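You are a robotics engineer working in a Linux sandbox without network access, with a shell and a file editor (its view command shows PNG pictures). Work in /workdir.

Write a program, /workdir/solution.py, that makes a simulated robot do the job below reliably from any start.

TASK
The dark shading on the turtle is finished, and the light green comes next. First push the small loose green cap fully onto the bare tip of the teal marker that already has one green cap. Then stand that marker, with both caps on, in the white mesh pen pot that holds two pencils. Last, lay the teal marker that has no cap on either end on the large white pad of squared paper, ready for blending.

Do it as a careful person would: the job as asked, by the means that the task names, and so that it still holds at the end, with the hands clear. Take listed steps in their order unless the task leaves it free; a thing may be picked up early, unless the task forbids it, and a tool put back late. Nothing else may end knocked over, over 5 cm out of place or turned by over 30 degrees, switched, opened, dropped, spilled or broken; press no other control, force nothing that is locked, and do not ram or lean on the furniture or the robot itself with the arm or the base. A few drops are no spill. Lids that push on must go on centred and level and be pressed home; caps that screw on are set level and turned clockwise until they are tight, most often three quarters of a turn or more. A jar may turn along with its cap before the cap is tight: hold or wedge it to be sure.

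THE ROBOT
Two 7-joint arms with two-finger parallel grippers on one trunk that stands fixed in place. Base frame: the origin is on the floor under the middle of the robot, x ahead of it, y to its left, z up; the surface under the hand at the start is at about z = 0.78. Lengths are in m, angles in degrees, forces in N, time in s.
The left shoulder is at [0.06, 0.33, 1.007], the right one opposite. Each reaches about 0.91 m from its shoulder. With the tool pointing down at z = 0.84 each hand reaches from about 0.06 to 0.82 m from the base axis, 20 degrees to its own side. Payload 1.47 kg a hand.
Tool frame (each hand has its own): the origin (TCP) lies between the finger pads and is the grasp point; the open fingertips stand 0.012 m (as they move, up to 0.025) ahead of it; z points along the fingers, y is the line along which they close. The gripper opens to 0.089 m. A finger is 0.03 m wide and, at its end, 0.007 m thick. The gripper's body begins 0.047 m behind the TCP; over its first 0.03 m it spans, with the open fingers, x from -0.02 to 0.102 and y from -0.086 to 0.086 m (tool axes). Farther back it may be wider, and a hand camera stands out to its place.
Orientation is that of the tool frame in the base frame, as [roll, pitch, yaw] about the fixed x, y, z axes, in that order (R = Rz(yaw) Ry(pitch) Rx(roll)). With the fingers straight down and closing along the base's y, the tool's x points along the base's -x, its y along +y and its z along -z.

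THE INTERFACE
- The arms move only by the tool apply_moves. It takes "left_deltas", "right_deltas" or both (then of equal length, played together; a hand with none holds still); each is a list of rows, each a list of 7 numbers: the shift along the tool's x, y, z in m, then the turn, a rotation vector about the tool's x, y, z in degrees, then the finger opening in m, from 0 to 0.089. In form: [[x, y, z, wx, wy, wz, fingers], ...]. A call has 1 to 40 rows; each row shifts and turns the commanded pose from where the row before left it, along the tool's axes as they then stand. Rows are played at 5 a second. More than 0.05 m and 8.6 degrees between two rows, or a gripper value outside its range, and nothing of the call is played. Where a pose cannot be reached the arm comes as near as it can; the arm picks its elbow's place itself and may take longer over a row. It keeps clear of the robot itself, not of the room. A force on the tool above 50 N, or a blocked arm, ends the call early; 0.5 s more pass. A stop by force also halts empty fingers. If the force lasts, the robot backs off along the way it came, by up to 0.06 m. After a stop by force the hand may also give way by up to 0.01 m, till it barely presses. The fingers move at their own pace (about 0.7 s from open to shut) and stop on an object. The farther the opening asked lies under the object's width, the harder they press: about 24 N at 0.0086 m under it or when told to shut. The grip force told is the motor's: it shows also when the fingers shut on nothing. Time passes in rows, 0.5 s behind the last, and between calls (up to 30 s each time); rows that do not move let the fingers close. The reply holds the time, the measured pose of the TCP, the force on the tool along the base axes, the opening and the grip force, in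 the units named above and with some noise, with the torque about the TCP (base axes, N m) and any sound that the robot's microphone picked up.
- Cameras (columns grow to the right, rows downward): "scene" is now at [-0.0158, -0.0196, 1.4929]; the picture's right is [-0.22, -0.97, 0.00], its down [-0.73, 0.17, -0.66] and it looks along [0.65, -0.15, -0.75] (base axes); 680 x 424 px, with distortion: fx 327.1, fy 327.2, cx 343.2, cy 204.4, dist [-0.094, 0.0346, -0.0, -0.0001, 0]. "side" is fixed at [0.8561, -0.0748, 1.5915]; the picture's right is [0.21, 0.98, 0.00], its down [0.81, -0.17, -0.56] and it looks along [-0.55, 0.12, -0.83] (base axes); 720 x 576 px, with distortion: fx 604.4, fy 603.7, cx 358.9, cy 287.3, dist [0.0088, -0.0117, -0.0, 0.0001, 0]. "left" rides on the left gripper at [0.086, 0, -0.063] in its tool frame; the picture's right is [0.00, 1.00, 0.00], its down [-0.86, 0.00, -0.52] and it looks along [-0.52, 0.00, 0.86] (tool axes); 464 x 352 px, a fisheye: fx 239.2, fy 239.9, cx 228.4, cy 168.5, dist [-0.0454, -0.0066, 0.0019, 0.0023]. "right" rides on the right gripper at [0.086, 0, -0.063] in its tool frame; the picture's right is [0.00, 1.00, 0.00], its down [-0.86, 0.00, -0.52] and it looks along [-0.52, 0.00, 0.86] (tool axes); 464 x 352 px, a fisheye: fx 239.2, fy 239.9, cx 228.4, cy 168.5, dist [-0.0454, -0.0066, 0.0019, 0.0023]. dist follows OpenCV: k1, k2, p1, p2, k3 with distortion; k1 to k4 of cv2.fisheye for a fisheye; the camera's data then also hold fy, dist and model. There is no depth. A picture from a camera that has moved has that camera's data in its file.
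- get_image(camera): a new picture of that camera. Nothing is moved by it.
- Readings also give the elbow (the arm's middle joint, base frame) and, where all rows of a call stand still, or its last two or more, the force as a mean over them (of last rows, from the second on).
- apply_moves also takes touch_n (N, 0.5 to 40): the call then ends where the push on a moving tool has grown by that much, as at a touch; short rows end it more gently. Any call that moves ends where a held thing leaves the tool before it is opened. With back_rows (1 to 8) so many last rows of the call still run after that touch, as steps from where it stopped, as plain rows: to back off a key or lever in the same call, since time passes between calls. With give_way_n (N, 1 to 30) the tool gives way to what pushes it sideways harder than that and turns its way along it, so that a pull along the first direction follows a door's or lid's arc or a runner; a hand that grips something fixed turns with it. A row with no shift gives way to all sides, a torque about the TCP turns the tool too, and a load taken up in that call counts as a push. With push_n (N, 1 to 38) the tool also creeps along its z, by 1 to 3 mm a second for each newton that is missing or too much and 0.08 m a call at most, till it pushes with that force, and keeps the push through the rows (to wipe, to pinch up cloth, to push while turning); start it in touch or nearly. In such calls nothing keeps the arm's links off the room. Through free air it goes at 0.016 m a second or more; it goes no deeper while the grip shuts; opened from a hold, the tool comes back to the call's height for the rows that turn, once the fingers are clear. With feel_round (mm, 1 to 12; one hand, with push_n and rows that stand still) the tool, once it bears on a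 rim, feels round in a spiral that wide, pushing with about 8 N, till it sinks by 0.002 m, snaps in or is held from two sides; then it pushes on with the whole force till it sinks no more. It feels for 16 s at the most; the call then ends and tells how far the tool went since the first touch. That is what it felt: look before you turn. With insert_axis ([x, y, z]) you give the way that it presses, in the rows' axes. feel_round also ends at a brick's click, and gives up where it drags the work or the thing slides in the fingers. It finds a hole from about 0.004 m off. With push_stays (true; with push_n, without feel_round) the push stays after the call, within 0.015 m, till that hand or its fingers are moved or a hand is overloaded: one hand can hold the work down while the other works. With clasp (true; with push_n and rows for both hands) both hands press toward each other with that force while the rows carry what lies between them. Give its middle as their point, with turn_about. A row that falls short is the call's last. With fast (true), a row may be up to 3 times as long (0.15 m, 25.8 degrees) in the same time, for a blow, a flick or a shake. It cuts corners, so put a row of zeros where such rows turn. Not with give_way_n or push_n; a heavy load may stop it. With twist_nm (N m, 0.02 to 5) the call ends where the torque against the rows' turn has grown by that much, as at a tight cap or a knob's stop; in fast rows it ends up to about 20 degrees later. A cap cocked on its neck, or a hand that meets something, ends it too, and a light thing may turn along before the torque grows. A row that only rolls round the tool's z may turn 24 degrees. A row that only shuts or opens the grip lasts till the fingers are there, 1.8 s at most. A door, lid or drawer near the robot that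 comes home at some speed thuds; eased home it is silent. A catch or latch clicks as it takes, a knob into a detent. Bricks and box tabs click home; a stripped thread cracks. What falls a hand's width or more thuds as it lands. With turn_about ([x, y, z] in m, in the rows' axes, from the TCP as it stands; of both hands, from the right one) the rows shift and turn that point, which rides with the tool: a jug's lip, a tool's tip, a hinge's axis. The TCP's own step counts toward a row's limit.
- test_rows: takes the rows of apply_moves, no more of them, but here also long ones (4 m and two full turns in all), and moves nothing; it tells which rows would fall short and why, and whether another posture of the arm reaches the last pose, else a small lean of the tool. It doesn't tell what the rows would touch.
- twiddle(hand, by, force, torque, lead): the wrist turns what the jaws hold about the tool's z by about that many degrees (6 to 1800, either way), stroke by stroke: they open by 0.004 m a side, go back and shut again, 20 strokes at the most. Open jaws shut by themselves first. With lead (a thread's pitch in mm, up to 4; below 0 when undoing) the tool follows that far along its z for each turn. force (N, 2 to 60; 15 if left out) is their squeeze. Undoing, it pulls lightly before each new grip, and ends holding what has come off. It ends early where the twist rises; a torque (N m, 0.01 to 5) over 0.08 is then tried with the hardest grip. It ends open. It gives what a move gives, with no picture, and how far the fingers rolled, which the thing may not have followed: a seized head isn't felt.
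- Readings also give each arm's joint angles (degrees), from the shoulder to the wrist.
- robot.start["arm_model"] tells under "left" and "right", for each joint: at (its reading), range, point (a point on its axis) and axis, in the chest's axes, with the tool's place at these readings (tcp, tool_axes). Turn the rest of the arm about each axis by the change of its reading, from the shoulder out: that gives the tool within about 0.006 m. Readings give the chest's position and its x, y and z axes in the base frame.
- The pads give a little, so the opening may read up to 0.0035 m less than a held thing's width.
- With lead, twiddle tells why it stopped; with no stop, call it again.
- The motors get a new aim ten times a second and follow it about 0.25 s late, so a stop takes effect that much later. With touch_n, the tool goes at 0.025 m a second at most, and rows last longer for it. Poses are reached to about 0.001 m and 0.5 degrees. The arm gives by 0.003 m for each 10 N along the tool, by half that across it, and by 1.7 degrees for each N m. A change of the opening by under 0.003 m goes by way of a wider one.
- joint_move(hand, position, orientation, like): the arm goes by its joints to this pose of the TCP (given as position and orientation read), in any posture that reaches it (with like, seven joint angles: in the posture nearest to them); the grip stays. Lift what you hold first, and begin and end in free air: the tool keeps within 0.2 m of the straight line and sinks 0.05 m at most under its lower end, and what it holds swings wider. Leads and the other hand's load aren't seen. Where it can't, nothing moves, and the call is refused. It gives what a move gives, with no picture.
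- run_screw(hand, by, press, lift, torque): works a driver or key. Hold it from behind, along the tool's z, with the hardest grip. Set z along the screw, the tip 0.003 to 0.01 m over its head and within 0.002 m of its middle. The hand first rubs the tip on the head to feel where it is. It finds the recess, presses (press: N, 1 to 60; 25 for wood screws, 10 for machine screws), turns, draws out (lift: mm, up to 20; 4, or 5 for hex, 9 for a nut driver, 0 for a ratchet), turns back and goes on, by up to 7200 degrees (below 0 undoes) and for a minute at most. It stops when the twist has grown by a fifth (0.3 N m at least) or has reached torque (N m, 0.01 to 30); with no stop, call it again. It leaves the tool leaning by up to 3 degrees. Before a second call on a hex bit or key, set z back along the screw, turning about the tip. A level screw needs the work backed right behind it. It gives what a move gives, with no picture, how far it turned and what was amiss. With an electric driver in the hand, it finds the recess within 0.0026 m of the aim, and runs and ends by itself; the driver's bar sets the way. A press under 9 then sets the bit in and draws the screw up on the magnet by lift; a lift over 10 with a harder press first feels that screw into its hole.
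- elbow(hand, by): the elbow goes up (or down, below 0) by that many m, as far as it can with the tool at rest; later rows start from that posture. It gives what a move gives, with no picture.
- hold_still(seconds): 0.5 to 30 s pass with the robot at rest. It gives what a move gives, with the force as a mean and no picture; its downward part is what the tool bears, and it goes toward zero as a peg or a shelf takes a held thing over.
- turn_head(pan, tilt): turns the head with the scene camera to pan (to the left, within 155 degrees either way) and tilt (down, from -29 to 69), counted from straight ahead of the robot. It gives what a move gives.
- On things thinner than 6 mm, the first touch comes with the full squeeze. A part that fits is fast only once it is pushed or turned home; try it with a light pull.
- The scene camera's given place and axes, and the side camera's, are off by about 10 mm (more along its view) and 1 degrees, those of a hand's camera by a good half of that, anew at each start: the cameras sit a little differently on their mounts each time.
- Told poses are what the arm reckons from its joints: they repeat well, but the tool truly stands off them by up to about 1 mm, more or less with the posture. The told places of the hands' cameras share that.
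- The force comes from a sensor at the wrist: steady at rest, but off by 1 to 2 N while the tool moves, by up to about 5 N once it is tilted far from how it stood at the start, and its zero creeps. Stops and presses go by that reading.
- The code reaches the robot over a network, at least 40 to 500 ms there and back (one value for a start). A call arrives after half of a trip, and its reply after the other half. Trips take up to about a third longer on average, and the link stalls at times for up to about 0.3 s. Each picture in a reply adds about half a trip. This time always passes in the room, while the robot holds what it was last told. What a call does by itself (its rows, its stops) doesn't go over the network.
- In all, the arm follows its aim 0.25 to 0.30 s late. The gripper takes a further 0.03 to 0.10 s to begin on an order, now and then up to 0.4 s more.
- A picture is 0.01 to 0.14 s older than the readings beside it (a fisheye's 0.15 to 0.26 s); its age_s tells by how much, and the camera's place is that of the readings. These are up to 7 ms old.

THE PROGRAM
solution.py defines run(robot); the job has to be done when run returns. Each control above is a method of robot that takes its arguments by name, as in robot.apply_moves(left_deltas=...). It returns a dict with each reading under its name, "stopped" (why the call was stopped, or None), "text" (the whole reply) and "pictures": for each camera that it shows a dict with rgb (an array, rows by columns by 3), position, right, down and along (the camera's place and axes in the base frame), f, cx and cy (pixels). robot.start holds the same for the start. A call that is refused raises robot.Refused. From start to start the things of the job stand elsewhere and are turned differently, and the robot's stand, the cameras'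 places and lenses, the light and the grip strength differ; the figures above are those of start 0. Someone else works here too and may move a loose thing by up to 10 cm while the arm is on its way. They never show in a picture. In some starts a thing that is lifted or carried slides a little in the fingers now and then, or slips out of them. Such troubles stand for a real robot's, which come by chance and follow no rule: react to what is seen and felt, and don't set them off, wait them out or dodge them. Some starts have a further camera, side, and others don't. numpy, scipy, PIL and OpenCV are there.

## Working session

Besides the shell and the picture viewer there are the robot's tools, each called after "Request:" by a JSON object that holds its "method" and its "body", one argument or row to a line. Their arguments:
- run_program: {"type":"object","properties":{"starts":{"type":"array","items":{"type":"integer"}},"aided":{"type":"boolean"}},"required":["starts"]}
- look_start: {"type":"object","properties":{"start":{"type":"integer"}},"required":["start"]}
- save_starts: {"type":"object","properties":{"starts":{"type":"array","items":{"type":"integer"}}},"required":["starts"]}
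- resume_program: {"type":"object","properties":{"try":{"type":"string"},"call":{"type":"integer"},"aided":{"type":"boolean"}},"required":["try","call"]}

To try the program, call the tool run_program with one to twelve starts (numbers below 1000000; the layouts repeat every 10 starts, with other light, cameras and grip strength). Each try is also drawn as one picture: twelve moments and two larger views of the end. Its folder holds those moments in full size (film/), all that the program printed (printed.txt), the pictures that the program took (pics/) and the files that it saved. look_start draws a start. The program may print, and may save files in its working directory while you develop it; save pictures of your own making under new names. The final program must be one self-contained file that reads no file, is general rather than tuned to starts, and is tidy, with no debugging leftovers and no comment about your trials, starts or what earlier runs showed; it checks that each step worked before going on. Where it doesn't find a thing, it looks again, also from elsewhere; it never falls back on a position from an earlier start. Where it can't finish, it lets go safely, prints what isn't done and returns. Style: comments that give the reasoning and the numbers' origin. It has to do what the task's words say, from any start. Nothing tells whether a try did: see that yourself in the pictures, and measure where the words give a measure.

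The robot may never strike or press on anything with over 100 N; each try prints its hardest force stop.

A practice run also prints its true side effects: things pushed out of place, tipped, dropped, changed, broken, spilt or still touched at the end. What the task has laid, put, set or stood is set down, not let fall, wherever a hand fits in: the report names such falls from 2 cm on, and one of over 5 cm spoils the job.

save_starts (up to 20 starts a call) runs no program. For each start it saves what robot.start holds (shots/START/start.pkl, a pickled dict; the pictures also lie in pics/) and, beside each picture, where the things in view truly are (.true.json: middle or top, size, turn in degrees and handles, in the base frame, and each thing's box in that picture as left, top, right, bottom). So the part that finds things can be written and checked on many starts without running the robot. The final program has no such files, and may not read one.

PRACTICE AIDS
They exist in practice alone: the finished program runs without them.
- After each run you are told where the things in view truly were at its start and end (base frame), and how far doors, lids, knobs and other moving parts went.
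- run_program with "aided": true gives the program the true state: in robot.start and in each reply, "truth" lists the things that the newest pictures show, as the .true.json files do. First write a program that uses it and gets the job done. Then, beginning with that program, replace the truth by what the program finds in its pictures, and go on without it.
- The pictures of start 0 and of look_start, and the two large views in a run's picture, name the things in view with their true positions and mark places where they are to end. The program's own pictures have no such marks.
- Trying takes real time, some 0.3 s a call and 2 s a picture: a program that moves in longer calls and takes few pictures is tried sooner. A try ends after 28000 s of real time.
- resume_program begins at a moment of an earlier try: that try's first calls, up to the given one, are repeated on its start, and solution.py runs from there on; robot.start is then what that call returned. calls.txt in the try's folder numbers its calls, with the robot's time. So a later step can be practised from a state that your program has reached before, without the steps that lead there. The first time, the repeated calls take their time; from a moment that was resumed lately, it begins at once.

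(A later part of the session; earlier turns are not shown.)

```bash
cd /workdir && cat src/f_find.py && cat dev/trace.py
```

```text
# ---------------------------------------------------------------- keeping track of the things

class Missing(Mishap):
    """A thing wasn't found anywhere on the table."""


def centred(hold):
    """A pen's pose in the tool's axes once the flat pads have squared it up and centred it."""
    T = frame(hold[:3, 3] * [1, 0, 1], hold[:3, 2] * [1, 0, 1], EY)
    return max((T @ turn(EZ, roll) for roll in (0, 90, 180, 270)), key=lambda T: T[:3, 1] @ hold[:3, 1])


class Finder:
    """Finds the things with the robot's cameras. The head's camera places them only to about 0.03 m
    and gives clues; what counts is what a hand's camera sees from near by."""

    def __init__(self, rig):
        self.rig = rig
        self.viewpoints = []  # where a camera has stood in the present search

    def get_ready(self):
        """Takes first clues, and calibrates both hand cameras."""
        rig = self.rig
        rig.call("turn_head", pan=0, tilt=50)
        view = self.overview()
        for thing in rig.things:
            thing.clue = next(iter(self.likenesses(thing, view)), None)
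        # Views of one stretch of table from places and angles far apart: (x, y, height, yaw, lean).
        spots = [(0.40, 0.40, 0.24, 60, (10, -15)), (0.42, 0.20, 0.24, 130, (20, 20)),
                 (0.56, 0.24, 0.22, 90, (-20, 10)), (0.52, 0.34, 0.22, 30, (-15, -10))]
        # A good calibration has 400 or more patches that agree; with far fewer, other wood is tried.
        for back in (0, 0.05):
            groups = [[] for _ in rig.hands]
            for x, y, height, yaw, (forward, outward) in spots:
                goals = {hand: downward([x - back, hand.side * y, rig.table + height], hand.side * yaw, (forward, hand.side * outward))
                         for hand in rig.hands}
                rig.move({hand: rig.route(hand, goal)[0] for hand, goal in goals.items()})
                for hand, group in zip(rig.hands, groups):
                    group.append(rig.look(hand))
            mounts, table, agreed = calibrate(groups, rig.table)
            if agreed.min() > 100:
                break
        rig.table = table
        for hand, mount, group in zip(rig.hands, mounts, groups):
            hand.mount, hand.tint = mount, wood_tint(group, table)

    def overview(self):
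        """The head camera's view, with the arms out of it."""
        for hand in self.rig.hands:
            self.rig.withdraw(hand)
        view = View(self.rig.robot.get_image(camera="scene")["pictures"]["scene"])
        view.tint = wood_tint([view], self.rig.table)
        return view

    def likenesses(self, thing, view):
        """The places where a view has something like the thing, the likeliest first."""
        return [apply(T, thing.middle) for fit, _, T in locate(thing, view, self.rig.table) if fit > 0.5 * thing.sure][:4]

    def mistaken(self, pen, T, fit, view):
        """Whether what fits a pen at pose T is rather one of the other pens, or a part of it."""
        for rival in self.rig.things:
            if isinstance(rival, Pen) and rival is not pen and not self.rig.hand_with(rival):
                for other_fit, _, R in locate(rival, view, self.rig.table, apply(T, pen.middle), 0.08)[:1]:
                    overlap = gaps(move_balls([T], pen.own_balls()), move_balls(R, rival.own_balls()))[0] < -HALF
                    if overlap and other_fit / rival.sure > fit / pen.sure:
                        return True
        return False

    def sight(self, thing, view, near=None):
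        """Looks for a thing in a view, near a point or else near where it was; tells whether it is there."""
        was = None if thing.pose is None else apply(thing.pose, thing.middle)
        for fit, support, T in locate(thing, view, self.rig.table, was if near is None else near):
            if fit < 0.7 * thing.sure or fit + support < thing.sure:
                continue
            anew = was is None or np.linalg.norm(apply(T, thing.middle) - was) > 0.012
            if anew and isinstance(thing, Pen) and self.mistaken(thing, T, fit, view):
                continue
            thing.pose, thing.views = T, ([] if anew else thing.views[-2:]) + [view]
            thing.study(view)
            return True
        return False

    def find_again(self, thing, hand):
        """Checks from where a hand is that a thing hasn't gone; someone else works here too."""
        view = self.rig.look(hand)
        if not self.sight(thing, view):
            thing.lose()
        # The pot is the one tall thing that the hands work round, so any good view of it is used.
        for pot in self.rig.things:
            if isinstance(pot, Pot) and pot is not thing and pot.pose is not None and view.shows(apply(pot.pose, pot.middle)):
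                self.sight(pot, view)
        return thing.pose is not None

    def still_there(self, pen, hand):
        """Whether a pen is where it was, now that the open fingers are round it and hide much of it."""
        view = self.rig.look(hand)
        T, = fit_outlines([(pen, shift(apply(pen.pose, pen.middle)), [0.002, 0.002, 0.001, 0.01, 0.01, 0.03])], [view], 10)
        return pen.score(T[None], view, alone=False)[0] > 0.4

    def look_over(self, point):
        """A view down on a point of the table from a side not yet tried, or None if no hand gets there."""
        rig, options = self.rig, []
        target = np.array([*point[:2], rig.table])
        for hand in rig.hands:
            hand.opening = hand.opening if hand.load else OPEN
            outward = unit(target[:2] - hand.chain.points[0, :2])
            leans = np.repeat([0, 15, 30], 12)
            poses = np.array([downward(target, 30 * i, outward * lean) for i, lean in enumerate(leans)])
            # Hand and load stay above the pencils and a standing marker, which is 0.163 m high.
            poses[:, 2, 3] += rig.table + 0.185 - lowest(move_balls(poses, hand.own_balls()))
            # The middle of what the fingers leave of the picture is 18 degrees off the tool's z, seen from the camera's place.
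            cameras, rays = apply(poses, [[0.086, 0, -0.063]])[:, 0], poses[:, :3, :3] @ unit([-0.325, 0, 1])
            distances = (rig.table - cameras[:, 2]) / rays[:, 2]
            moves = target - cameras - rays * distances[:, None]
            poses[:, :3, 3] += moves
            cost = rig.effort(hand, poses) + 15 * distances + 3 * bool(hand.load)
            for seen in self.viewpoints:
                cost += 3 * np.exp(-np.sum((cameras + moves - seen) ** 2, 1) / 0.08 ** 2)
            options.append((cost.min(), hand, poses[cost.argmin()]))
        cost, hand, goal = min(options, key=lambda option: option[0])
        if np.isinf(cost):
            return None
        rig.go(hand, goal)
        view = rig.look(hand)
        self.viewpoints.append(view.pose[:3, 3])
        return view

    def clues(self, thing):
        """Places to look at: where it was, what the head's camera suggests, then all the table in reach."""
        if thing.clue is not None:
            yield thing.clue
        yield from self.likenesses(thing, self.overview())
        for i, x in enumerate((0.5, 0.3, 0.7)):
            yield from (np.array([x, y, self.rig.table]) for y in np.linspace(0.45, -0.45, 6) * (-1) ** i)

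    def need(self, thing):
        """Searches for a thing unless its place is known."""
        if thing.pose is not None:
            return
        self.viewpoints = []
        for point in self.clues(thing):
            # What shows only at the edge of a picture, or not in all its details, is looked at again.
            confirmed = False
            for _ in range(3):
                view = self.look_over(point)
                if view and self.sight(thing, view, point):
                    looked_at, point = point, apply(thing.pose, thing.middle)
                    confirmed = np.linalg.norm((point - looked_at)[:2]) < 0.06
                if thing.pose is None or confirmed and thing.clear:
                    break
            if confirmed:
                return
            thing.pose, thing.views = None, []
        raise Missing(f"{thing.name} is nowhere to be seen")

    def check_holds(self, hands, cameras=None):
        """Measures how these hands hold their loads, which can slide and swivel between the pads."""
        views = [self.rig.look(hand, loads=True) for hand in cameras or hands]
        pads = [hand.pose @ shift(EZ * 0.015) for hand in hands]

        def score(pen, poses):
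            return np.mean([pen.score(poses, view, alone=False) for view in views], 0)

        # The usual slides of a few mm and degrees are within the fit's reach; larger ones are searched for.
        for search in (False, True):
            for hand, axes in zip(hands, pads):
                pen = hand.load
                pen.pose = hand.pose @ centred(hand.hold)
                if search:
                    pivot = apply(inverse(pen.pose), axes[:3, 3])
                    pen.pose = climb(functools.partial(score, pen), pen.pose, pivot, axes[:3, 1], 0.016, 30, 13)[1]
            play = [0.003, 0.0007, 0.003, 0.005, 0.06, 0.005]
            poses = fit_outlines([(hand.load, axes, play) for hand, axes in zip(hands, pads)], views, 8 if search else 25)
            if all(score(hand.load, T[None])[0] > 0.4 for hand, T in zip(hands, poses)):
                for hand, T in zip(hands, poses):
                    hand.load.pose, hand.hold = T, inverse(hand.pose) @ T
                return
        raise Mishap("the pictures don't show how the fingers hold their load")

    def stands_in(self, marker, pot):
        """Takes fresh looks into the pot for the capped end of a marker that stands on its floor."""
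        top = Pen(marker.name, [(-0.025, 0, HALF, HALF, TEAL)] + CAP_PARTS)  # what shows above the rim

        def disc(step, z):
            points = Chart((-0.03, -0.03), (0.03, 0.03), z, step).points.reshape(-1, 3)
            return points[np.linalg.norm(points[:, :2], axis=1) < POT_RADIUS - HALF]

        stands = np.array([frame(foot, rim - foot, EY) for foot in disc(0.015, POT_FLOOR) for rim in disc(0.003, POT_HEIGHT)])
        pot.lose()
        self.need(pot)
        for again in range(3):
            view = again and self.look_over(pot.pose[:3, 3]) or pot.views[-1]
            poses = pot.pose @ stands @ shift(-EZ * marker.ends[0])
            top.pose = poses[top.score(poses, view, alone=False).argmax()]
            T, = fit_outlines([(top, top.pose, [0.003, 0.003, 0.002, 0.1, 0.1, 0.4])], [view])
            if top.score(T[None], view, alone=False)[0] > 0.45:
                marker.pose = T
                return True
        return False

    def lies_on(self, marker, pad):
        """Takes a fresh look at the pad; tells whether both ends of the marker are over it."""
        pad.lose()
        self.need(pad)
        if not self.sight(marker, pad.views[-1]):
            marker.lose()
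            self.need(marker)
        return np.abs(apply(inverse(pad.pose) @ marker.pose, np.outer(marker.ends, EZ))[:, :2]).max() < PAD_SIDE / 2


# development only: a trace of what the program saw, beside the truth where a run is aided
import pickle as _pk, time as _time, traceback as _tb
def tdir(t,off=90):
    e=np.radians(90-t['tilt']); return heading(t['yaw']+off)*np.cos(e)+EZ*np.sin(e)
def true_poses(truth):
    T={}
    for t in truth or []:
        if 'centre' in t: T.setdefault(t['name'],[]).append(t)
    out={}
    for k,nm in (('M','dark green marker'),('B','light green marker')):
        if nm in T:
            t=T[nm][0]; c=np.array(t['centre']); a=tdir(t)
            if k=='M' and 'dark green fine tip cap' in T and abs(t['tilt']-90)>1: a=unit(c-T['dark green fine tip cap'][0]['centre'])
            if abs(c[2]-0.786)<0.0006: c[2]=0.7865
            out[k]=frame(c+a*0.0298,a,np.cross(EZ,a) if abs(a[2])<0.99 else heading(t['yaw']))
    if 'dark green brush tip cap' in T:
        t=T['dark green brush tip cap'][0]; a=tdir(t); out['C']=frame(np.array(t['centre'])-a*0.0175+EZ*0.0005*(t['tilt']==0),a,heading(t['yaw']) if abs(a[2])>0.9 else np.cross(EZ,a))
    if 'pen pot' in T: out['pot']=shift([*T['pen pot'][0]['centre'][:2],0.78])
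    if len(T.get('pencil',[]))==2:
        out['pencils']=[]
        for p in T['pencil']:
            d=tdir(dict(yaw=p['yaw'],tilt=90-p['tilt']),0); c=np.array(p['centre']); out['pencils'].append((c-d*0.086,c+d*0.086))
    if 'grid paper pad' in T: t=T['grid paper pad'][0]; out['pad']=shift([*t['centre'][:2],0.784])@turn(EZ,t['yaw'])
    if 'turtle card strip' in T and 'corners' in T['turtle card strip'][0]:
        K=np.array(T['turtle card strip'][0]['corners']); e=max((K[1]-K[0],K[2]-K[1]),key=np.linalg.norm); out['card']=frame(K.mean(0),EZ,np.cross(EZ,e))
    return out

class _Log:
    def __init__(s,r):
        s._r=r; s.start=r.start; s.Refused=r.Refused; s.items=[('start',{},r.start)]; s.t=0; s.true=true_poses(r.start.get('truth')); s.known=dict(s.true); s.lines=[]
    def __getattr__(s,n):
        f=getattr(s._r,n)
        def g(**kw):
            rep=f(**kw); s.items.append((n,kw,rep)); s.t=rep.get('time_s',s.t)
            if n=='get_image': s.true=true_poses(rep.get('truth')); s.known.update(s.true)
            elif rep.get('heard') or (rep.get('stopped') and 'touch_n' not in kw) or 'out of reach' in rep.get('text',''):
                tx=rep.get('text',''); _tr('!!',rep.get('heard',''),(rep.get('stopped') or '')[:90] if 'touch_n' not in kw else '',tx[tx.find('out of reach'):][:160] if 'out of reach' in tx else '')
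            return rep
        return g
_L=None
def _tr(*a): _L.lines.append(f"{len(_L.items)-1} t{_L.t:.0f} "+' '.join(str(x) for x in a))
def _key(th): return 'pot' if isinstance(th,Pot) else 'pad' if isinstance(th,Pad) else 'C' if isinstance(th,Cap) else 'B' if 'without' in th.name else 'M'
def _mm(v,d=1): return str(np.round(np.asarray(v)*1e3,d).tolist()).replace(' ','')
def _err(th):
    k=_key(th)
    if k not in _L.true or th.pose is None: return ''
    T=_L.true[k]; a=np.degrees(np.arccos(np.clip(T[:3,2]@th.pose[:3,2],-1,1)))
    return f"err{_mm(apply(th.pose,th.middle)-apply(T,th.middle))} {a:.0f}deg"
def _wrap(cls,name,after):
    f=getattr(cls,name)
    def g(self,*a,**k):
        t=_time.process_time()
        try: r=f(self,*a,**k)
        except Mishap as m:
            if cls is not Job: _tr('x',name,m)
            raise
        after(self,r,_time.process_time()-t,*a,**k); return r
    setattr(cls,name,g)
_loc=locate; _last={}
def locate(thing,*a,**k):
    r=_loc(thing,*a,**k); _last[_key(thing)]=[(round(float(x[0]),2),round(float(x[1]),2)) for x in r[:2]]; return r
_wrap(Finder,'sight',lambda s,r,t,th,v,near=None:_tr('sight',_key(th),r,str(_last[_key(th)]).replace(' ',''),_mm(apply(th.pose,th.middle),0) if r else ('TRUE '+_mm(_L.true[_key(th)][:3,3],0) if _key(th) in _L.true else ''),_err(th) if r else '','' if th.clear else 'unclear',f'cpu{t:.1f}' if t>1.5 else ''))
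_wrap(Finder,'likenesses',lambda s,r,t,th,v:_tr('clue',_key(th),_last[_key(th)],[_mm(x[:2],0) for x in r[:2]],'true',_mm(apply(_L.known[_key(th)],th.middle)[:2],0) if _key(th) in _L.known else ''))
_wrap(Finder,'still_there',lambda s,r,t,*a:None if r else _tr('still_there',r))
_wrap(Finder,'stands_in',lambda s,r,t,m,p:_tr('stands_in',r,_err(m)))
_wrap(Finder,'lies_on',lambda s,r,t,m,p:_tr('lies_on',r,_mm(apply(inverse(p.pose)@m.pose,np.outer(m.ends,EZ)),0)))
_wrap(Finder,'get_ready',lambda s,r,t:_tr('ready',round(s.rig.table,4),f'cpu{t:.1f}'))
_ch=Finder.check_holds
def _check(self,hands,cameras=None):
    old=[h.hold for h in hands]
    try: _ch(self,hands,cameras)
    except Mishap as m: _tr('x hold',m); raise
    s=''
    for h,o in zip(hands,old):
        D=h.hold@inverse(o); s+=f" {_key(h.load)} slid{_mm(apply(D,EZ*0.015)-EZ*0.015)} {np.degrees(np.arcsin(D[0,2])):.1f}d {_err(h.load)}"
    if len(hands)==2:
        D=inverse(hands[0].load.pose)@hands[1].load.pose; s+=f" | miss{_mm(D[:3,3])} {np.degrees(np.arccos(min(1,D[2,2]))):.1f}d"
    _tr('hold',s)
Finder.check_holds=_check
def _felt(s,r,t,hand,path,force):
    o=s.other(hand); x=''
    if hand.load and o.load: x='gap '+_mm((inverse(o.load.pose)@hand.load.pose)[:3,3])
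    _tr('feel',hand.name,force,r,'left',_mm(difference(hand.pose,path[-1])[0]),x,_L.items[-1][2].get(hand.name+'_ft_force'))
_wrap(Rig,'feel',_felt)
_wrap(Rig,'set_fingers',lambda s,r,t,hand,o:_tr('fingers',hand.name,o,hand.width))
_wrap(Rig,'withdraw',lambda s,r,t,hand:_tr('withdraw',hand.name))
_wrap(Rig,'untangle',lambda s,r,t,hand:_tr('untangle',hand.name))
_wrap(Job,'meeting',lambda s,r,t,h,c:_tr('meeting',h.name,r and (_mm(r[0][:3,3],0),np.round(r[0][:3,2],2).tolist()),f'cpu{t:.1f}'))
_print=print
def print(*a): _tr('PRINT',*a); _print(*a)
_run=run
def run(robot):
    global _L
    _L=_Log(robot)
    try: _run(_L)
    except BaseException: _tr(_tb.format_exc()); raise
    finally:
        open('trace.txt','w').write('\n'.join(_L.lines)+'\n'); _pk.dump(_L.items,open('log.pkl','wb'))
```

```bash
cd /workdir && cat src/c_things.py src/d_see.py
```

```text
# ---------------------------------------------------------------- the things and how they look
# Sizes were measured in calibrated close-up pictures. A marker's z axis points to its brush tip
# from the shoulder of its barrel. A cap's points from its mouth to its closed end, so a cap that
# is fully on has the same pose as its marker.

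HALF = 0.0066  # barrel and caps are rounded squares, twice this across
CAP_LENGTH, BARREL_LENGTH, TIP_LENGTH = 0.035, 0.089, 0.029
POT_RADIUS, POT_HEIGHT, POT_FLOOR = 0.0395, 0.0973, 0.004  # to the middle of the rim's 4 mm wire
PENCIL_LENGTH, PENCIL_RADIUS = 0.172, 0.004
PAD_SIDE, PAD_HEIGHT = 0.188, 0.004
CARD_LENGTH, CARD_WIDTH, TURTLE = 0.208, 0.066, 0.06  # the green shell is this far from the card's middle
WORK_AREA = (0.2, -0.6), (0.84, 0.6)  # from the table's front edge to the end of the arms' reach

# Parts of a pen-like thing: (from z, to z, half width there, half width here, colour).
CAP_PARTS = [(0, CAP_LENGTH, HALF, HALF, GREEN)]
BARREL = [(-BARREL_LENGTH, 0, HALF, HALF, TEAL)]
BRUSH_END = [(0, 0.012, 0.0047, 0.0047, TEAL), (0.012, 0.019, 0.0047, 0.0027, TEAL), (0.019, TIP_LENGTH, 0.0027, 0.0006, GREEN)]
FINE_END = [(-0.115, -0.108, 0.001, 0.0025, GREEN), (-0.108, -0.103, 0.0025, 0.0047, TEAL), (-0.103, -BARREL_LENGTH, 0.0047, 0.0047, TEAL)]
FINE_CAP = [(-BARREL_LENGTH - CAP_LENGTH, -BARREL_LENGTH, HALF, HALF, GREEN)]


def on_section(direction, half):
    """Points of a pen's section |x|^p + |y|^p = half^p: a rounded square (p = 4), but round (p = 2) toward the tips."""
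    p = np.where(half < HALF, 2, 4)
    return direction * half / np.sum(np.abs(direction) ** p, -1, keepdims=True) ** (1 / p)


def spots_of(colour, view, z, step, spread=2):
    """The points of a level grid over the work area where the picture has this colour within spread steps."""
    points = Chart(*WORK_AREA, z, step).points
    return points[ndimage.maximum_filter(view.sample(points, view.colours)[..., colour], spread) > 0.4]


def mean_in_sight(values, shown, least=1):
    """The mean of the values in sight along the last axis; thinned with zeros if fewer than least are."""
    return np.sum(values * shown, -1) / np.maximum(np.sum(shown, -1), least)


class Thing:
    """Something of the job. Each kind offers guesses(), a stack of poses at which a picture might show
    it, which are good to play degrees; score(), how well the picture bears each out, from 0 to 1, where
    sure is above what anything else on the table reaches; and study(), to take in the details."""
    middle = np.zeros(3)

    def __init__(self, name):
        self.name = name
        self.pose = None  # while its place isn't known
        self.clue = None  # where it was last, or where the head's camera saw it
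        self.views = []  # the last pictures that showed it, since it was last touched
        self.clear = True  # whether these showed its details

    def balls(self):
        """Rows of x, y, z, radius that cover what of it stands in a hand's way."""
        return np.zeros((0, 4))

    def lose(self):
        if self.pose is not None:
            self.pose, self.clue, self.views = None, apply(self.pose, self.middle), []


class Pen(Thing):
    """A marker."""
    play, sure = 4, 0.45

    def __init__(self, name, parts):
        super().__init__(name)
        self.parts = parts

    @property
    def ends(self):
        return self.parts[0][0], self.parts[-1][1]

    @property
    def middle(self):
        return EZ * np.mean(self.ends)

    def own_balls(self):
        low, high = self.ends
        z = np.linspace(low + HALF, high - HALF, int((high - low) / 0.012) + 1)
        return np.column_stack([0 * z, 0 * z, z, 0 * z + HALF])

    def balls(self):
        return move_balls(self.pose, self.own_balls())

    def profile(self, z):
        """Half widths and colours at these places along it."""
        start, end, wide, narrow, colour = np.array(self.parts)[np.searchsorted([part[1] for part in self.parts[:-1]], z)].T
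        return wide + (narrow - wide) * (z - start) / (end - start), colour.astype(int)

    def lying(self, spots, yaws):
        return planar(spots, yaws) @ frame([0, 0, 0], EX, EY) @ shift(-self.middle)

    def guesses(self, view, table):
        poses = self.lying(spots_of(TEAL, view, table + HALF, 0.004), np.arange(0, 360, 6))
        z = np.linspace(*self.ends, 10)[1:-1]
        spine = view.sample(apply(poses, np.outer(z, EZ)), view.colours)[:, np.arange(len(z)), self.profile(z)[1]]
        return poses[spine.mean(1) > 0.35]

    def outline(self, poses, view):
        """Its outline in a view, for a stack of poses: the points and the way outward at each, in its own
        axes, then their colours and which of them belong to its two ends."""
        eye = np.einsum("nij,ni->nj", poses[:, :3, :3], view.pose[:3, 3] - poses[:, :3, 3])[:, None]
        near = unit(eye * [1, 1, 0])
        across = np.cross(EZ, near)
        points, outward, colours = [], [], []
        z = np.linspace(self.ends[0] + 0.002, self.ends[1] - 0.002, 32)
        half, colour = self.profile(z)
        for way in (1, -1):
            normal = unit(way * across + near * HALF / np.linalg.norm(eye[..., :2], axis=-1, keepdims=True))
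            # The line of sight grazes a rounded square toward the cube root of its normal.
            points.append(on_section(np.where(half[:, None] < HALF, normal, np.cbrt(normal)), half[:, None]) + np.outer(z, EZ))
            outward.append(normal + 0 * points[-1])
            colours.append(colour)
        seams = [(part[1], 1) for part, after in zip(self.parts, self.parts[1:]) if part[4] != after[4]]
        spread = np.linspace(-0.6, 0.6, 5)[:, None]
        for z, way in [(self.ends[0], -1), (self.ends[1], 1)] + seams:
            half, colour = self.profile(np.full(len(spread), z))
            # An end whose face is in sight has its outline on the far side.
            facing = (z in self.ends) & ((eye[..., 2:] - z) * way > 0)
            points.append(on_section(np.where(facing, -near, near) + across * spread, half[:, None]) + z * EZ)
            outward.append(way * unit(np.cross(eye - points[-1], across)))
            colours.append(colour)
        piece = np.repeat(np.arange(len(colours)), [len(colour) for colour in colours])
        return np.hstack(points), np.hstack(outward), np.hstack(colours), (piece == 2) | (piece == 3)

    def score(self, poses, view, alone=True):
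        """Its colours have to show inside its outline and to stop there. Each quarter of its length has
        to fit and nothing may go on beyond its ends, or one marker or cap would pass for the other;
        but not so where it isn't alone: in fingers or in the pot."""
        points, outward, colour, end = self.outline(poses, view)
        rim = apply(poses, points)
        pixels = view.project(rim)
        step = view.project(apply(poses, points + outward * 0.001)) - pixels  # for 1 mm
        blur, index = unit(step), np.arange(len(colour))
        half = self.profile(points[0, :, 2])[0]
        fit = gloss = goes_on = 0
        for margin in (0.5, 1.5, 3.5):  # mm: wide margins find it, narrow ones place it
            inside = pick(view.colours, pixels - np.minimum(margin, half[:, None] * 1000) * step - 0.5 * blur)
            outside = pick(view.colours, pixels + margin * step + 1.5 * blur)
            fit += inside[:, index, colour] * (1 - outside[:, index, colour]) / 3
            gloss += inside[..., WHITE] / 3
            goes_on += outside[:, end][..., [TEAL, GREEN]].max(-1).mean(1) / 3
        # A point counts for the length of outline it stands for; thin tips blur away and count less.
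        weight = np.linalg.norm(np.gradient(pixels, axis=1), axis=-1)
        weight = np.minimum(weight, 2 * np.median(weight, 1, keepdims=True) + 1) * half / HALF
        # Gloss turns the plastic white, which speaks neither for it nor against it.
        seen = weight * view.shows(rim + unit(view.pose[:3, 3] - rim) * 0.003) * (1 - 0.8 * gloss)
        fit = np.minimum(fit / (1 - 0.8 * gloss), 1)
        whole = mean_in_sight(fit, seen, weight.sum(1) * (0.7 if alone else 0.15) + 1)
        if not alone:
            return whole
        quarter = np.minimum(np.interp(points[0, :, 2], self.ends, [0, 4]).astype(int), 3) == np.arange(4)[:, None]
        doubt = 0.15 * weight @ quarter.T + 0.1
        quarters = ((fit * seen) @ quarter.T + 0.7 * whole[:, None] * doubt) / (seen @ quarter.T + doubt)
        return (whole + quarters.min(1)) / 2 * (1 - goes_on)

    def study(self, view):
        """Places it exactly. Its height stays: one picture tells that worse than the table does."""
        play = [0.004, 0.004, 0.0001, 0.001, 0.001, np.radians(self.play)]
        self.pose, = fit_outlines([(self, shift(apply(self.pose, self.middle)), play)], [view])


class Cap(Pen):
    """A loose cap, which may stand or lie."""
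    play, sure = 24, 0.65

    def __init__(self, name):
        super().__init__(name, CAP_PARTS)

    def guesses(self, view, table):
        return np.concatenate([self.lying(spots_of(GREEN, view, table + HALF, 0.004), np.arange(0, 180, 20)),
                               planar(spots_of(GREEN, view, table + CAP_LENGTH / 2, 0.004, 5), [0]) @ shift(-self.middle)])

    def grooves(self, view):
        """How much darker thin lines are where its three grooves belong, 22 to 28 mm from the mouth,
        than at the other end. Grooves give 0.01 to 0.1, plain plastic about 0.001."""
        near = unit(apply(inverse(self.pose), view.pose[:3, 3]) * [1, 1, 0])
        z = np.linspace(0, CAP_LENGTH, 141)
        skin = on_section(near + np.cross(EZ, near) * np.linspace(-0.6, 0.6, 9)[:, None], HALF)[:, None] + np.outer(z, EZ)
        lines = ndimage.black_tophat(log_colour(view.sample(apply(self.pose, skin)))[..., 2].mean(0), 13)
        return (lines - lines[::-1])[(z > 0.0205) & (z < 0.0295)].mean()

    def study(self, view):
        """Its outline is the same from both ends; the grooves tell them apart. Seen steeply, as on a cap
        that stands, they may not show at all, but a cap hardly ever comes to stand mouth up."""
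        super().study(view)
        evidence = sum(map(self.grooves, self.views)) + 0.02 * self.pose[2, 2]
        self.clear = abs(evidence) > 0.008
        if evidence < 0:
            self.pose = self.pose @ shift(EZ * CAP_LENGTH) @ turn(EY, 180)


class Pot(Thing):
    """The pen pot: its pose is on the table under its middle, its pencils are pairs of end points in its axes."""
    middle, play, sure = EZ * POT_HEIGHT / 2, 0, 0.45
    pencils = ()

    def balls(self):
        ring = heading(np.arange(0, 360, 12)) * POT_RADIUS
        wall = np.concatenate([ring + EZ * z for z in POT_HEIGHT * np.array([1, 0.7, 0.4, 0.1])])
        parts = [np.insert(wall, 3, 0.002, 1)]
        parts += [np.insert(np.linspace(*ends, 22), 3, PENCIL_RADIUS, 1) for ends in self.pencils]
        return move_balls(self.pose, np.concatenate(parts))

    def guesses(self, view, table):
        return planar(spots_of(WHITE, view, table, 0.004, 11), [0])

    def score(self, poses, view):
        """The mesh hardly shows; the rim is a white ring and the foot a white disc."""
        ring = heading(np.arange(0, 360, 10))

        def white(radius, z):
            return view.sample(apply(poses, ring * radius + EZ * z), view.colours)[..., WHITE]

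        def band(z, values):
            return mean_in_sight(values, view.shows(apply(poses, ring * POT_RADIUS + EZ * z)), 24)

        rim = white(POT_RADIUS, POT_HEIGHT) - (white(POT_RADIUS + 0.005, POT_HEIGHT) + white(POT_RADIUS - 0.005, POT_HEIGHT)) / 2
        foot = white(POT_RADIUS - 0.001, 0.009) - white(POT_RADIUS + 0.006, 0.006)  # its wall is 9 mm high
        return np.sqrt(np.maximum(band(POT_HEIGHT, rim), 0) * np.maximum(band(0, foot), 0))

    def study(self, view):
        """Finds the red and the green pencil, which lean side by side from the floor's edge over the
        opposite rim. Keeps what it knew if they don't show well."""
        reach = POT_RADIUS - 0.0045 - PENCIL_RADIUS
        offsets, yaws = np.arange(-0.016, 0.0161, 0.002), np.arange(0, 360, 3)
        chord = np.sqrt(reach ** 2 - offsets ** 2)
        feet = np.column_stack([-chord, offsets, 0 * chord + POT_FLOOR + PENCIL_RADIUS])
        slopes = unit(np.column_stack([2 * chord, 0 * chord, POT_HEIGHT - feet[:, 2]]))
        # The mesh pales their lower parts, and their upper ends are sharpened.
        points = feet[:, None] + slopes[:, None] * np.linspace(0.04, PENCIL_LENGTH - 0.025, 16)[:, None]
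        points = apply(self.pose @ planar([np.zeros(3)], yaws), points.reshape(-1, 3)).reshape(len(yaws), len(offsets), -1, 3)
        across = np.cross(unit(points - view.pose[:3, 3]), unit(points[:, :, -1:] - points[:, :, :1]))
        stripes = [view.sample(points + unit(across) * by, view.colours) for by in (-0.002, 0.002, -0.008, 0.008)]
        # A pencil that points at the camera would fit any speck of its colour, so its seen length counts too.
        fit = (stripes[0] + stripes[1]) / 2 * (1 - (stripes[2] + stripes[3]) / 2) * ramp(np.linalg.norm(across, axis=-1, keepdims=True), 0, 0.6)
        fit = np.array([mean_in_sight(fit[..., colour], view.shows(points), 12) for colour in (RED, GREEN)])
        # Seen from the side, the offset across the pot hardly shows; small ones are likelier.
        fit -= 300 * offsets ** 2
        both = fit.max(2).sum(0)
        self.clear = both.max() > 0.6
        if self.clear:
            spin = turn(EZ, yaws[both.argmax()])
            self.pencils = [apply(spin, [feet[i], feet[i] + slopes[i] * PENCIL_LENGTH]) for i in fit[:, both.argmax()].argmax(1)]


def border(length, width):
    """Points round a level rectangle, and the way outward at each."""
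    steps = np.linspace(-0.46, 0.46, 10)[:, None]
    sides = [(out, np.cross(EZ, out)) for out in (EX, EY, -EX, -EY)]
    return (np.vstack([(out / 2 + along * steps) * [length, width, 0] for out, along in sides]),
            np.repeat([out for out, _ in sides], len(steps), 0))


def paper_edge(view, poses, points, outward, creamier):
    """How well each point lies on the edge of white paper, which may lie on other paper that is
    less creamy (creamier = 1) or more so (-1); pad and card differ by 0.04 in log(R / B)."""
    pixels = [view.project(apply(poses, points + outward * way)) for way in (-1, 1)]
    white = [pick(view.colours, at)[..., WHITE] for at in pixels]
    cream = [log_colour(pick(view.rgb, at)) @ [1, -1, 0] for at in pixels]
    return white[0] * np.maximum(1 - white[1], 0.6 * ramp(creamier * (cream[0] - cream[1]), 0.01, 0.04))


class Pad(Thing):
    """The pad: its pose is at the middle of its top, card is the pose of the turtle card in its axes."""
    play, sure = 5, 0.6
    card = None

    def guesses(self, view, table):
        return planar(spots_of(WHITE, view, table + PAD_HEIGHT, 0.012, 5), np.arange(0, 90, 10))

    def score(self, poses, view):
        """A white square of its size, with the turtle on it and with wood or creamier card round it."""
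        points, outward = border(PAD_SIDE, PAD_SIDE)
        # Wide margins find it, narrow ones place it.
        edge = np.mean([paper_edge(view, poses, points, outward * margin, -1) for margin in (0.003, 0.007, 0.013)], 0)
        edge *= view.sample(apply(poses, points * 0.7), view.colours)[..., WHITE]
        face = apply(poses, Chart((-0.08, -0.08), (0.08, 0.08), 0, 0.02).points.reshape(-1, 3))
        turtle = view.sample(face, view.colours)[..., GREEN].max(1)
        return mean_in_sight(edge, view.shows(apply(poses, points)), 30) * (0.7 + 0.3 * (turtle > 0.5))

    def study(self, view):
        """Finds the card by the turtle's shell and by its edges, in the best of the last pictures."""
        points, outward = border(CARD_LENGTH, CARD_WIDTH)
        ring = heading(np.arange(0, 360, 30))

        def score(poses, view):
            green = [view.sample(apply(poses, EX * TURTLE + ring * radius), view.colours)[..., GREEN].mean(1) for radius in (0.01, 0.019)]
            edge = paper_edge(view, poses, points, outward * 0.004, 1) + view.sample(apply(poses, points * 0.9), view.colours)[..., WHITE]
            return (green[0] - green[1]) * mean_in_sight(edge / 2, view.shows(apply(poses, points)), 36)

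        best, self.card = 0.3, None
        for view in self.views:
            shells = spots_of(GREEN, view, self.pose[2, 3], 0.005)
            poses = planar(shells[np.linalg.norm(shells - self.pose[:3, 3], axis=1) < PAD_SIDE * 0.7], np.arange(0, 360, 5)) @ shift(-EX * TURTLE)
            if len(poses):
                fit, T = climb(lambda stack: score(stack, view), poses[score(poses, view).argmax()], self.middle, EZ, 0.004, 3)
                if fit > best:
                    best, self.card = fit, inverse(self.pose) @ T
        self.clear = self.card is not None


# ---------------------------------------------------------------- finding things in pictures

def locate(thing, view, table, near=None, reach=0.15):
    """The few likeliest poses of a thing on the table, if need be only within reach of a point, as
    (score, support, pose), the best first. Support is what the pictures before this one add to it."""
    def support(poses):
        return sum(0.5 * thing.score(poses, earlier) / len(thing.views) for earlier in thing.views)

    def both(poses):
        return thing.score(poses, view) + support(poses)

    poses = thing.guesses(view, table)
    if thing.pose is not None:
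        poses = np.concatenate([poses, [thing.pose]])
    if near is not None:
        poses = poses[np.linalg.norm((apply(poses, [thing.middle])[:, 0] - near)[:, :2], axis=1) < reach]
    middles = apply(poses, [thing.middle])[:, 0]
    scores = np.concatenate([[]] + [thing.score(poses[i:i + 2000], view) for i in range(0, len(poses), 2000)])
    found = []
    while len(found) < 6 and scores.max(initial=0) > 0.15:
        i = scores.argmax()
        alike = (np.linalg.norm(middles - middles[i], axis=1) < 0.03) & (poses[:, :3, 2] @ poses[i, :3, 2] > 0.5)
        starts = poses[np.argsort(-scores * alike)[:min(100, alike.sum())]]
        total, T = climb(both, starts[both(starts).argmax()], thing.middle, EZ, 0.004, thing.play)
        own = thing.score(T[None], view)[0]
        found.append((own, total - own, T))
        scores[alike] = 0
    return sorted(found, key=lambda option: -option[0] - option[1])


def edges_near(pen, T, view, reach):
    """Where the picture has the edges of a pen that is about at pose T, to a quarter of a pixel: the
    points of its outline that have one within reach pixels, the edges' pixels and the way outward."""
    points, outward, colour, _ = pen.outline(T[None], view)
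    rim = apply(T, points[0])
    pixels = view.project(rim)
    normal = unit(view.project(apply(T, points[0] + outward[0] * 0.001)) - pixels)
    offsets = np.arange(-reach, reach + 0.1, 0.25)

    def across(image, by):
        return pick(image, pixels[:, None] + normal[:, None] * (offsets + by)[:, None])

    # The colour classes tell which edge is the pen's; the steepest change of the plain picture tells where it is.
    inside, outside = (across(view.colours, by)[np.arange(len(colour)), :, colour] for by in (-1.5, 2.5))
    merit = np.linalg.norm(across(view.rgb, 0.7) - across(view.rgb, -0.7), axis=-1) * np.minimum(2 * inside, 1) * (1 - outside)
    best = merit.argmax(1)
    good = (merit.max(1) > 8) & (best > 0) & (best < len(offsets) - 1) & view.shows(rim + unit(view.pose[:3, 3] - rim) * 0.003)
    good &= pen.profile(points[0, :, 2])[0] > 0.0012  # the very tips blur away and would seem too short
    return points[0, good], (pixels + normal * offsets[best, None])[good], normal[good]


def fit_outlines(pens, views, reach=6):
    """Poses that lay the outlines of pens exactly on the edges in the views, which are up to reach pixels
    away. Each comes as (pen, some axes, how far it is likely to be shifted along and turned about these)."""
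    # After calibration each view may still be off by 0.4 mm and 0.1 degrees, and blur moves its edges by up to half a pixel.
    spread = np.concatenate([play for *_, play in pens] + [[0.0004] * 3 + [0.002] * 3 + [0.4]] * len(views))
    x = np.zeros(len(spread))

    def poses(x):
        return [axes @ nudge(x[6 * i:]) @ inverse(axes) @ pen.pose for i, (pen, axes, _) in enumerate(pens)]

    def misses(x):
        Ts, slack, found = poses(x), x[6 * len(pens):].reshape(-1, 7), []
        for (i, k), (points, pixels, normal) in zip(pairs, edges):
            T = views[k].pose @ nudge(slack[k]) @ inverse(views[k].pose) @ Ts[i]
            found.append(np.sum((views[k].project(apply(T, points)) - pixels) * normal, 1) + slack[k, 6])
        return np.concatenate(found)

    pairs = list(itertools.product(range(len(pens)), range(len(views))))
    for pixels in np.geomspace(reach, 2, 7):
        edges = [edges_near(pens[i][0], poses(x)[i], views[k], pixels) for i, k in pairs]
        x = robust_fit(lambda v: misses(v) / (0.3 * pixels), x, spread, 1, 3)
    return poses(x)
```

```bash
cd /workdir && cat dev/exp1.py dev/show.py dev/pics.py; ls runs; cut -c1-170 runs/013_start3/trace.txt | head -50
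```

```text
# development only: insertion trials with deliberate misalignment
def _trials(self,capper):
    rig=self.rig; holder=rig.other(capper)
    for k,(dx,dy,tilt,mode) in enumerate([(0,0,0,0),(1,0,0,1),(2,0,0,1),(0,2,0,1),(-1.5,-1.5,0,1),(0,-2,4,1),(2,0,-5,1),(3,0,0,1),(0,0,0,1)]):
        E=shift([dx*1e-3,dy*1e-3,0]); R=turn(EX,tilt)
        at=lambda g: self.marker.pose@E@shift(EZ*g)@R@inverse(capper.hold)
        rig.move({capper:[at(0.035)]},step=0.005); rig.heard=''
        rig.feel(capper,[at(0.029),at(-0.004)],3)
        g=self.gap(); _tr('TRIAL',dx,dy,tilt,'first stop',_mm(g))
        if mode:
            t0=_L.t
            r=rig.call('apply_moves',**{capper.name+'_deltas':[[0]*6+[0]]*2},push_n=14,feel_round=3,insert_axis=(-capper.hold[:3,2]).tolist())
            tx=r['text']; _tr('   round',_mm((inverse(self.marker.pose)@self.cap.pose)[:3,3]),rig.heard,round(_L.t-t0,1),r['stopped'],r[capper.name+'_ft_force'],'|',[l for l in tx.split('\n') if not l.startswith(('left_','right_','chest','head','time_s','right joints','left joints'))])
        if 'snap' not in rig.heard and self.gap()<0.007: rig.feel(capper,[self.marker.pose@shift(EZ*-0.02)@inverse(self.marker.pose)@capper.pose],12)
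        _tr('   heard',rig.heard)
        rig.play({capper:[shift(self.marker.pose[:3,2]*(0.04-self.gap()))@capper.pose]},step=0.004)
        self.line_up(holder,capper)
    raise SystemError('end of trials')
Job.push_on=_trials
import pickle,sys,numpy as np
L=pickle.load(open(f'/workdir/runs/{sys.argv[1]}/log.pkl','rb'))
a=int(sys.argv[2]) if len(sys.argv)>2 else 0; b=int(sys.argv[3]) if len(sys.argv)>3 else len(L)
for i,(n,kw,r) in list(enumerate(L))[a:b]:
    if n=='get_image': print(i,'pic',kw['camera']); continue
    s=f"{i} {n[:5]} t{r['time_s']}"
    for h in('left','right'):
        if h+'_deltas' in kw or kw.get('hand')==h:
            s+=f" | {h[0]} n{len(kw.get(h+'_deltas',[]))} p{r[h+'_position']} q{np.round(r[h+'_joint angles']).astype(int).tolist()} w{r[h+'_gripper_width']} F{r.get(h+'_mean force',r[h+'_ft_force'])}"
    print(s.replace(', ',','),{k:v for k,v in kw.items() if k in('touch_n',)} or '',r.get('heard',''),(r['stopped'] or '')[:170])
import pickle,sys,cv2,numpy as np
# usage: pics.py out scale cols run:i,i,... ...
out,sc,cols=sys.argv[1],float(sys.argv[2]),int(sys.argv[3]); ims=[]
for a in sys.argv[4:]:
    run,idx=a.split(':'); L=pickle.load(open(f'/workdir/runs/{run}/log.pkl','rb'))
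    P=[i for i,x in enumerate(L) if x[0]=='get_image']
    for i in idx.split(','):
        i=P[int(i[1:])] if i[0]=='p' else int(i)
        (cam,p),=L[i][2]['pictures'].items()
        im=cv2.resize(np.ascontiguousarray(np.asarray(p['rgb'])[...,::-1]),None,fx=sc,fy=sc,interpolation=cv2.INTER_CUBIC if sc>1 else cv2.INTER_AREA)
        cv2.putText(im,f'{run} {i} {cam}',(4,14),0,0.45,(0,255,255),1); ims.append(im)
H=max(i.shape[0] for i in ims);W=max(i.shape[1] for i in ims)
M=np.zeros((H*((len(ims)+cols-1)//cols),W*cols,3),np.uint8)
for k,i in enumerate(ims): M[k//cols*H:k//cols*H+i.shape[0],k%cols*W:k%cols*W+i.shape[1]]=i
cv2.imwrite(out,M)
002_start0
003_start0
004_start0
005_start0
006_start0
007_start0
007_start2
007_start8
008_start0
009_start0
010_start0
011_start1
011_start2
011_start3
011_start4
011_start5
011_start6
011_start7
011_start8
011_start9
012_start10
013_start3
3 t6 !!   out of reach, approached as far as the arm can: row 1
right_position: [0.364, -0.1451, 1.0936]
right_orientation: [180.0, 0.0, 179.9]
right_ft_force: [-0.4, 0.2
3 t6 withdraw left
5 t12 !!   out of reach, approached as far as the arm can: row 1
chest position: [0.0001, -0.0, 1.0069]
chest axes: [[1.0, 0.0001, 0.0], [-0.0001, 1.0, 0.0], [0.0, 0.0, 1.
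5 t12 withdraw right
6 t12 clue M [(0.37, 0.0), (0.23, 0.0)] ['[648.0,293.0]', '[401.0,214.0]'] true [658.0,288.0]
6 t12 clue B [(0.45, 0.0), (0.44, -0.0)] ['[399.0,205.0]', '[400.0,207.0]'] true [410.0,202.0]
6 t12 clue C [(0.92, 0.0), (0.75, -0.0)] ['[457.0,25.0]', '[465.0,26.0]'] true [470.0,20.0]
6 t12 clue pot [(0.5, 0.0)] ['[449.0,-238.0]'] true [467.0,-246.0]
6 t12 clue pad [(0.82, 0.0), (0.45, 0.0)] ['[586.0,6.0]', '[555.0,7.0]'] true [604.0,0.0]
18 t30 ready 0.7801 cpu8.8
20 t41 !!   out of reach, approached as far as the arm can: row 1
chest position: [0.0, -0.0, 1.0069]
chest axes: [[1.0, 0.0, 0.0], [0.0, 1.0, 0.0], [0.0, 0.0, 1.0]]
head p
20 t41 withdraw right
22 t48 !!   out of reach, approached as far as the arm can: row 1
right_position: [0.2998, -0.5798, 1.0504]
right_orientation: [179.9, 0.1, 110.2]
right_ft_force: [-0.1, 0.
23 t48 sight pot True [(0.68,0.0),(0.16,0.0)] [469.0,-246.0,829.0] err[1.7,0.2,0.1] 0deg  
25 t52 sight B True [(0.81,-0.0),(0.81,0.0)] [411.0,201.0,787.0] err[1.0,-1.1,0.2] 0deg  
27 t55 sight C True [(0.97,0.0),(0.36,0.0)] [471.0,19.0,798.0] err[1.0,-0.6,0.1] 0deg  
29 t59 sight M True [(0.87,0.0),(0.3,0.0)] [659.0,287.0,787.0] err[0.9,-1.2,0.2] 1deg  
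31 t63 sight M True [(0.96,0.43),(0.96,0.43)] [658.0,287.0,787.0] err[0.4,-1.0,0.2] 1deg  
33 t70 feel left 3 False left 0.8  [0.1, -0.3, -0.3]
35 t71 fingers left 0 0.0137
38 t81 !!   out of reach, approached as far as the arm can: row 1
chest position: [0.0, -0.0, 1.0069]
chest axes: [[1.0, 0.0, 0.0], [0.0, 1.0, 0.0], [0.0, 0.0, 1.0]]
head p
39 t81 sight C True [(0.92,0.45),(0.34,0.23)] [470.0,21.0,798.0] err[-0.3,0.7,0.1] 0deg  
41 t84 sight C True [(0.94,0.45),(0.67,0.11)] [470.0,20.0,798.0] err[0.0,0.0,0.1] 0deg  
43 t91 feel right 3 False left 0.5  [-0.2, 0.1, -0.2]
45 t93 fingers right 0 0.014
46 t95 meeting left ('[500.0,100.0,890.0]', [0.48, -0.84, 0.26]) cpu0.8
53 t116 hold  M slid[-1.1,-0.4,0.8] 3.0d err[0.6,-0.1,0.4] 1deg C slid[5.7,0.2,-3.0] -3.6d err[-0.8,-3.9,1.0] 91deg | miss[5.9,-5.6,64.3] 5.1d
56 t119 hold  M slid[-0.1,0.2,-0.2] 0.1d err[0.4,0.0,0.6] 1deg C slid[-4.0,0.0,3.0] 5.4d err[0.0,-0.6,0.4] 80deg | miss[-0.7,1.3,32.5] 5.6d
59 t121 hold  M slid[0.8,-0.2,-0.7] 0.9d err[1.0,-0.5,1.3] 1deg C slid[0.1,0.2,0.2] 0.1d err[-0.2,-0.4,0.6] 85deg | miss[1.8,-0.1,34.1] 0.8d
62 t123 hold  M slid[-0.6,0.1,0.9] -0.9d err[0.6,-0.1,0.5] 1deg C slid[0.1,-0.2,-0.2] -0.5d err[0.1,-0.7,0.6] 83deg | miss[-1.7,0.3,35.9] 1.0d
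65 t131 feel right 3 True left 3.0 gap [-0.1,-0.2,0.7] [0.2, -0.9, 0.0]
65 t131 TRIAL 0 0 0 first stop 0.7
66 t134 !! snap  
66 t134 feel right 12 True left 12.4 gap [0.5,0.4,-0.1] [-0.2, -1.3, -0.3]
66 t134    heard snap
67 t137 !! pop  
```

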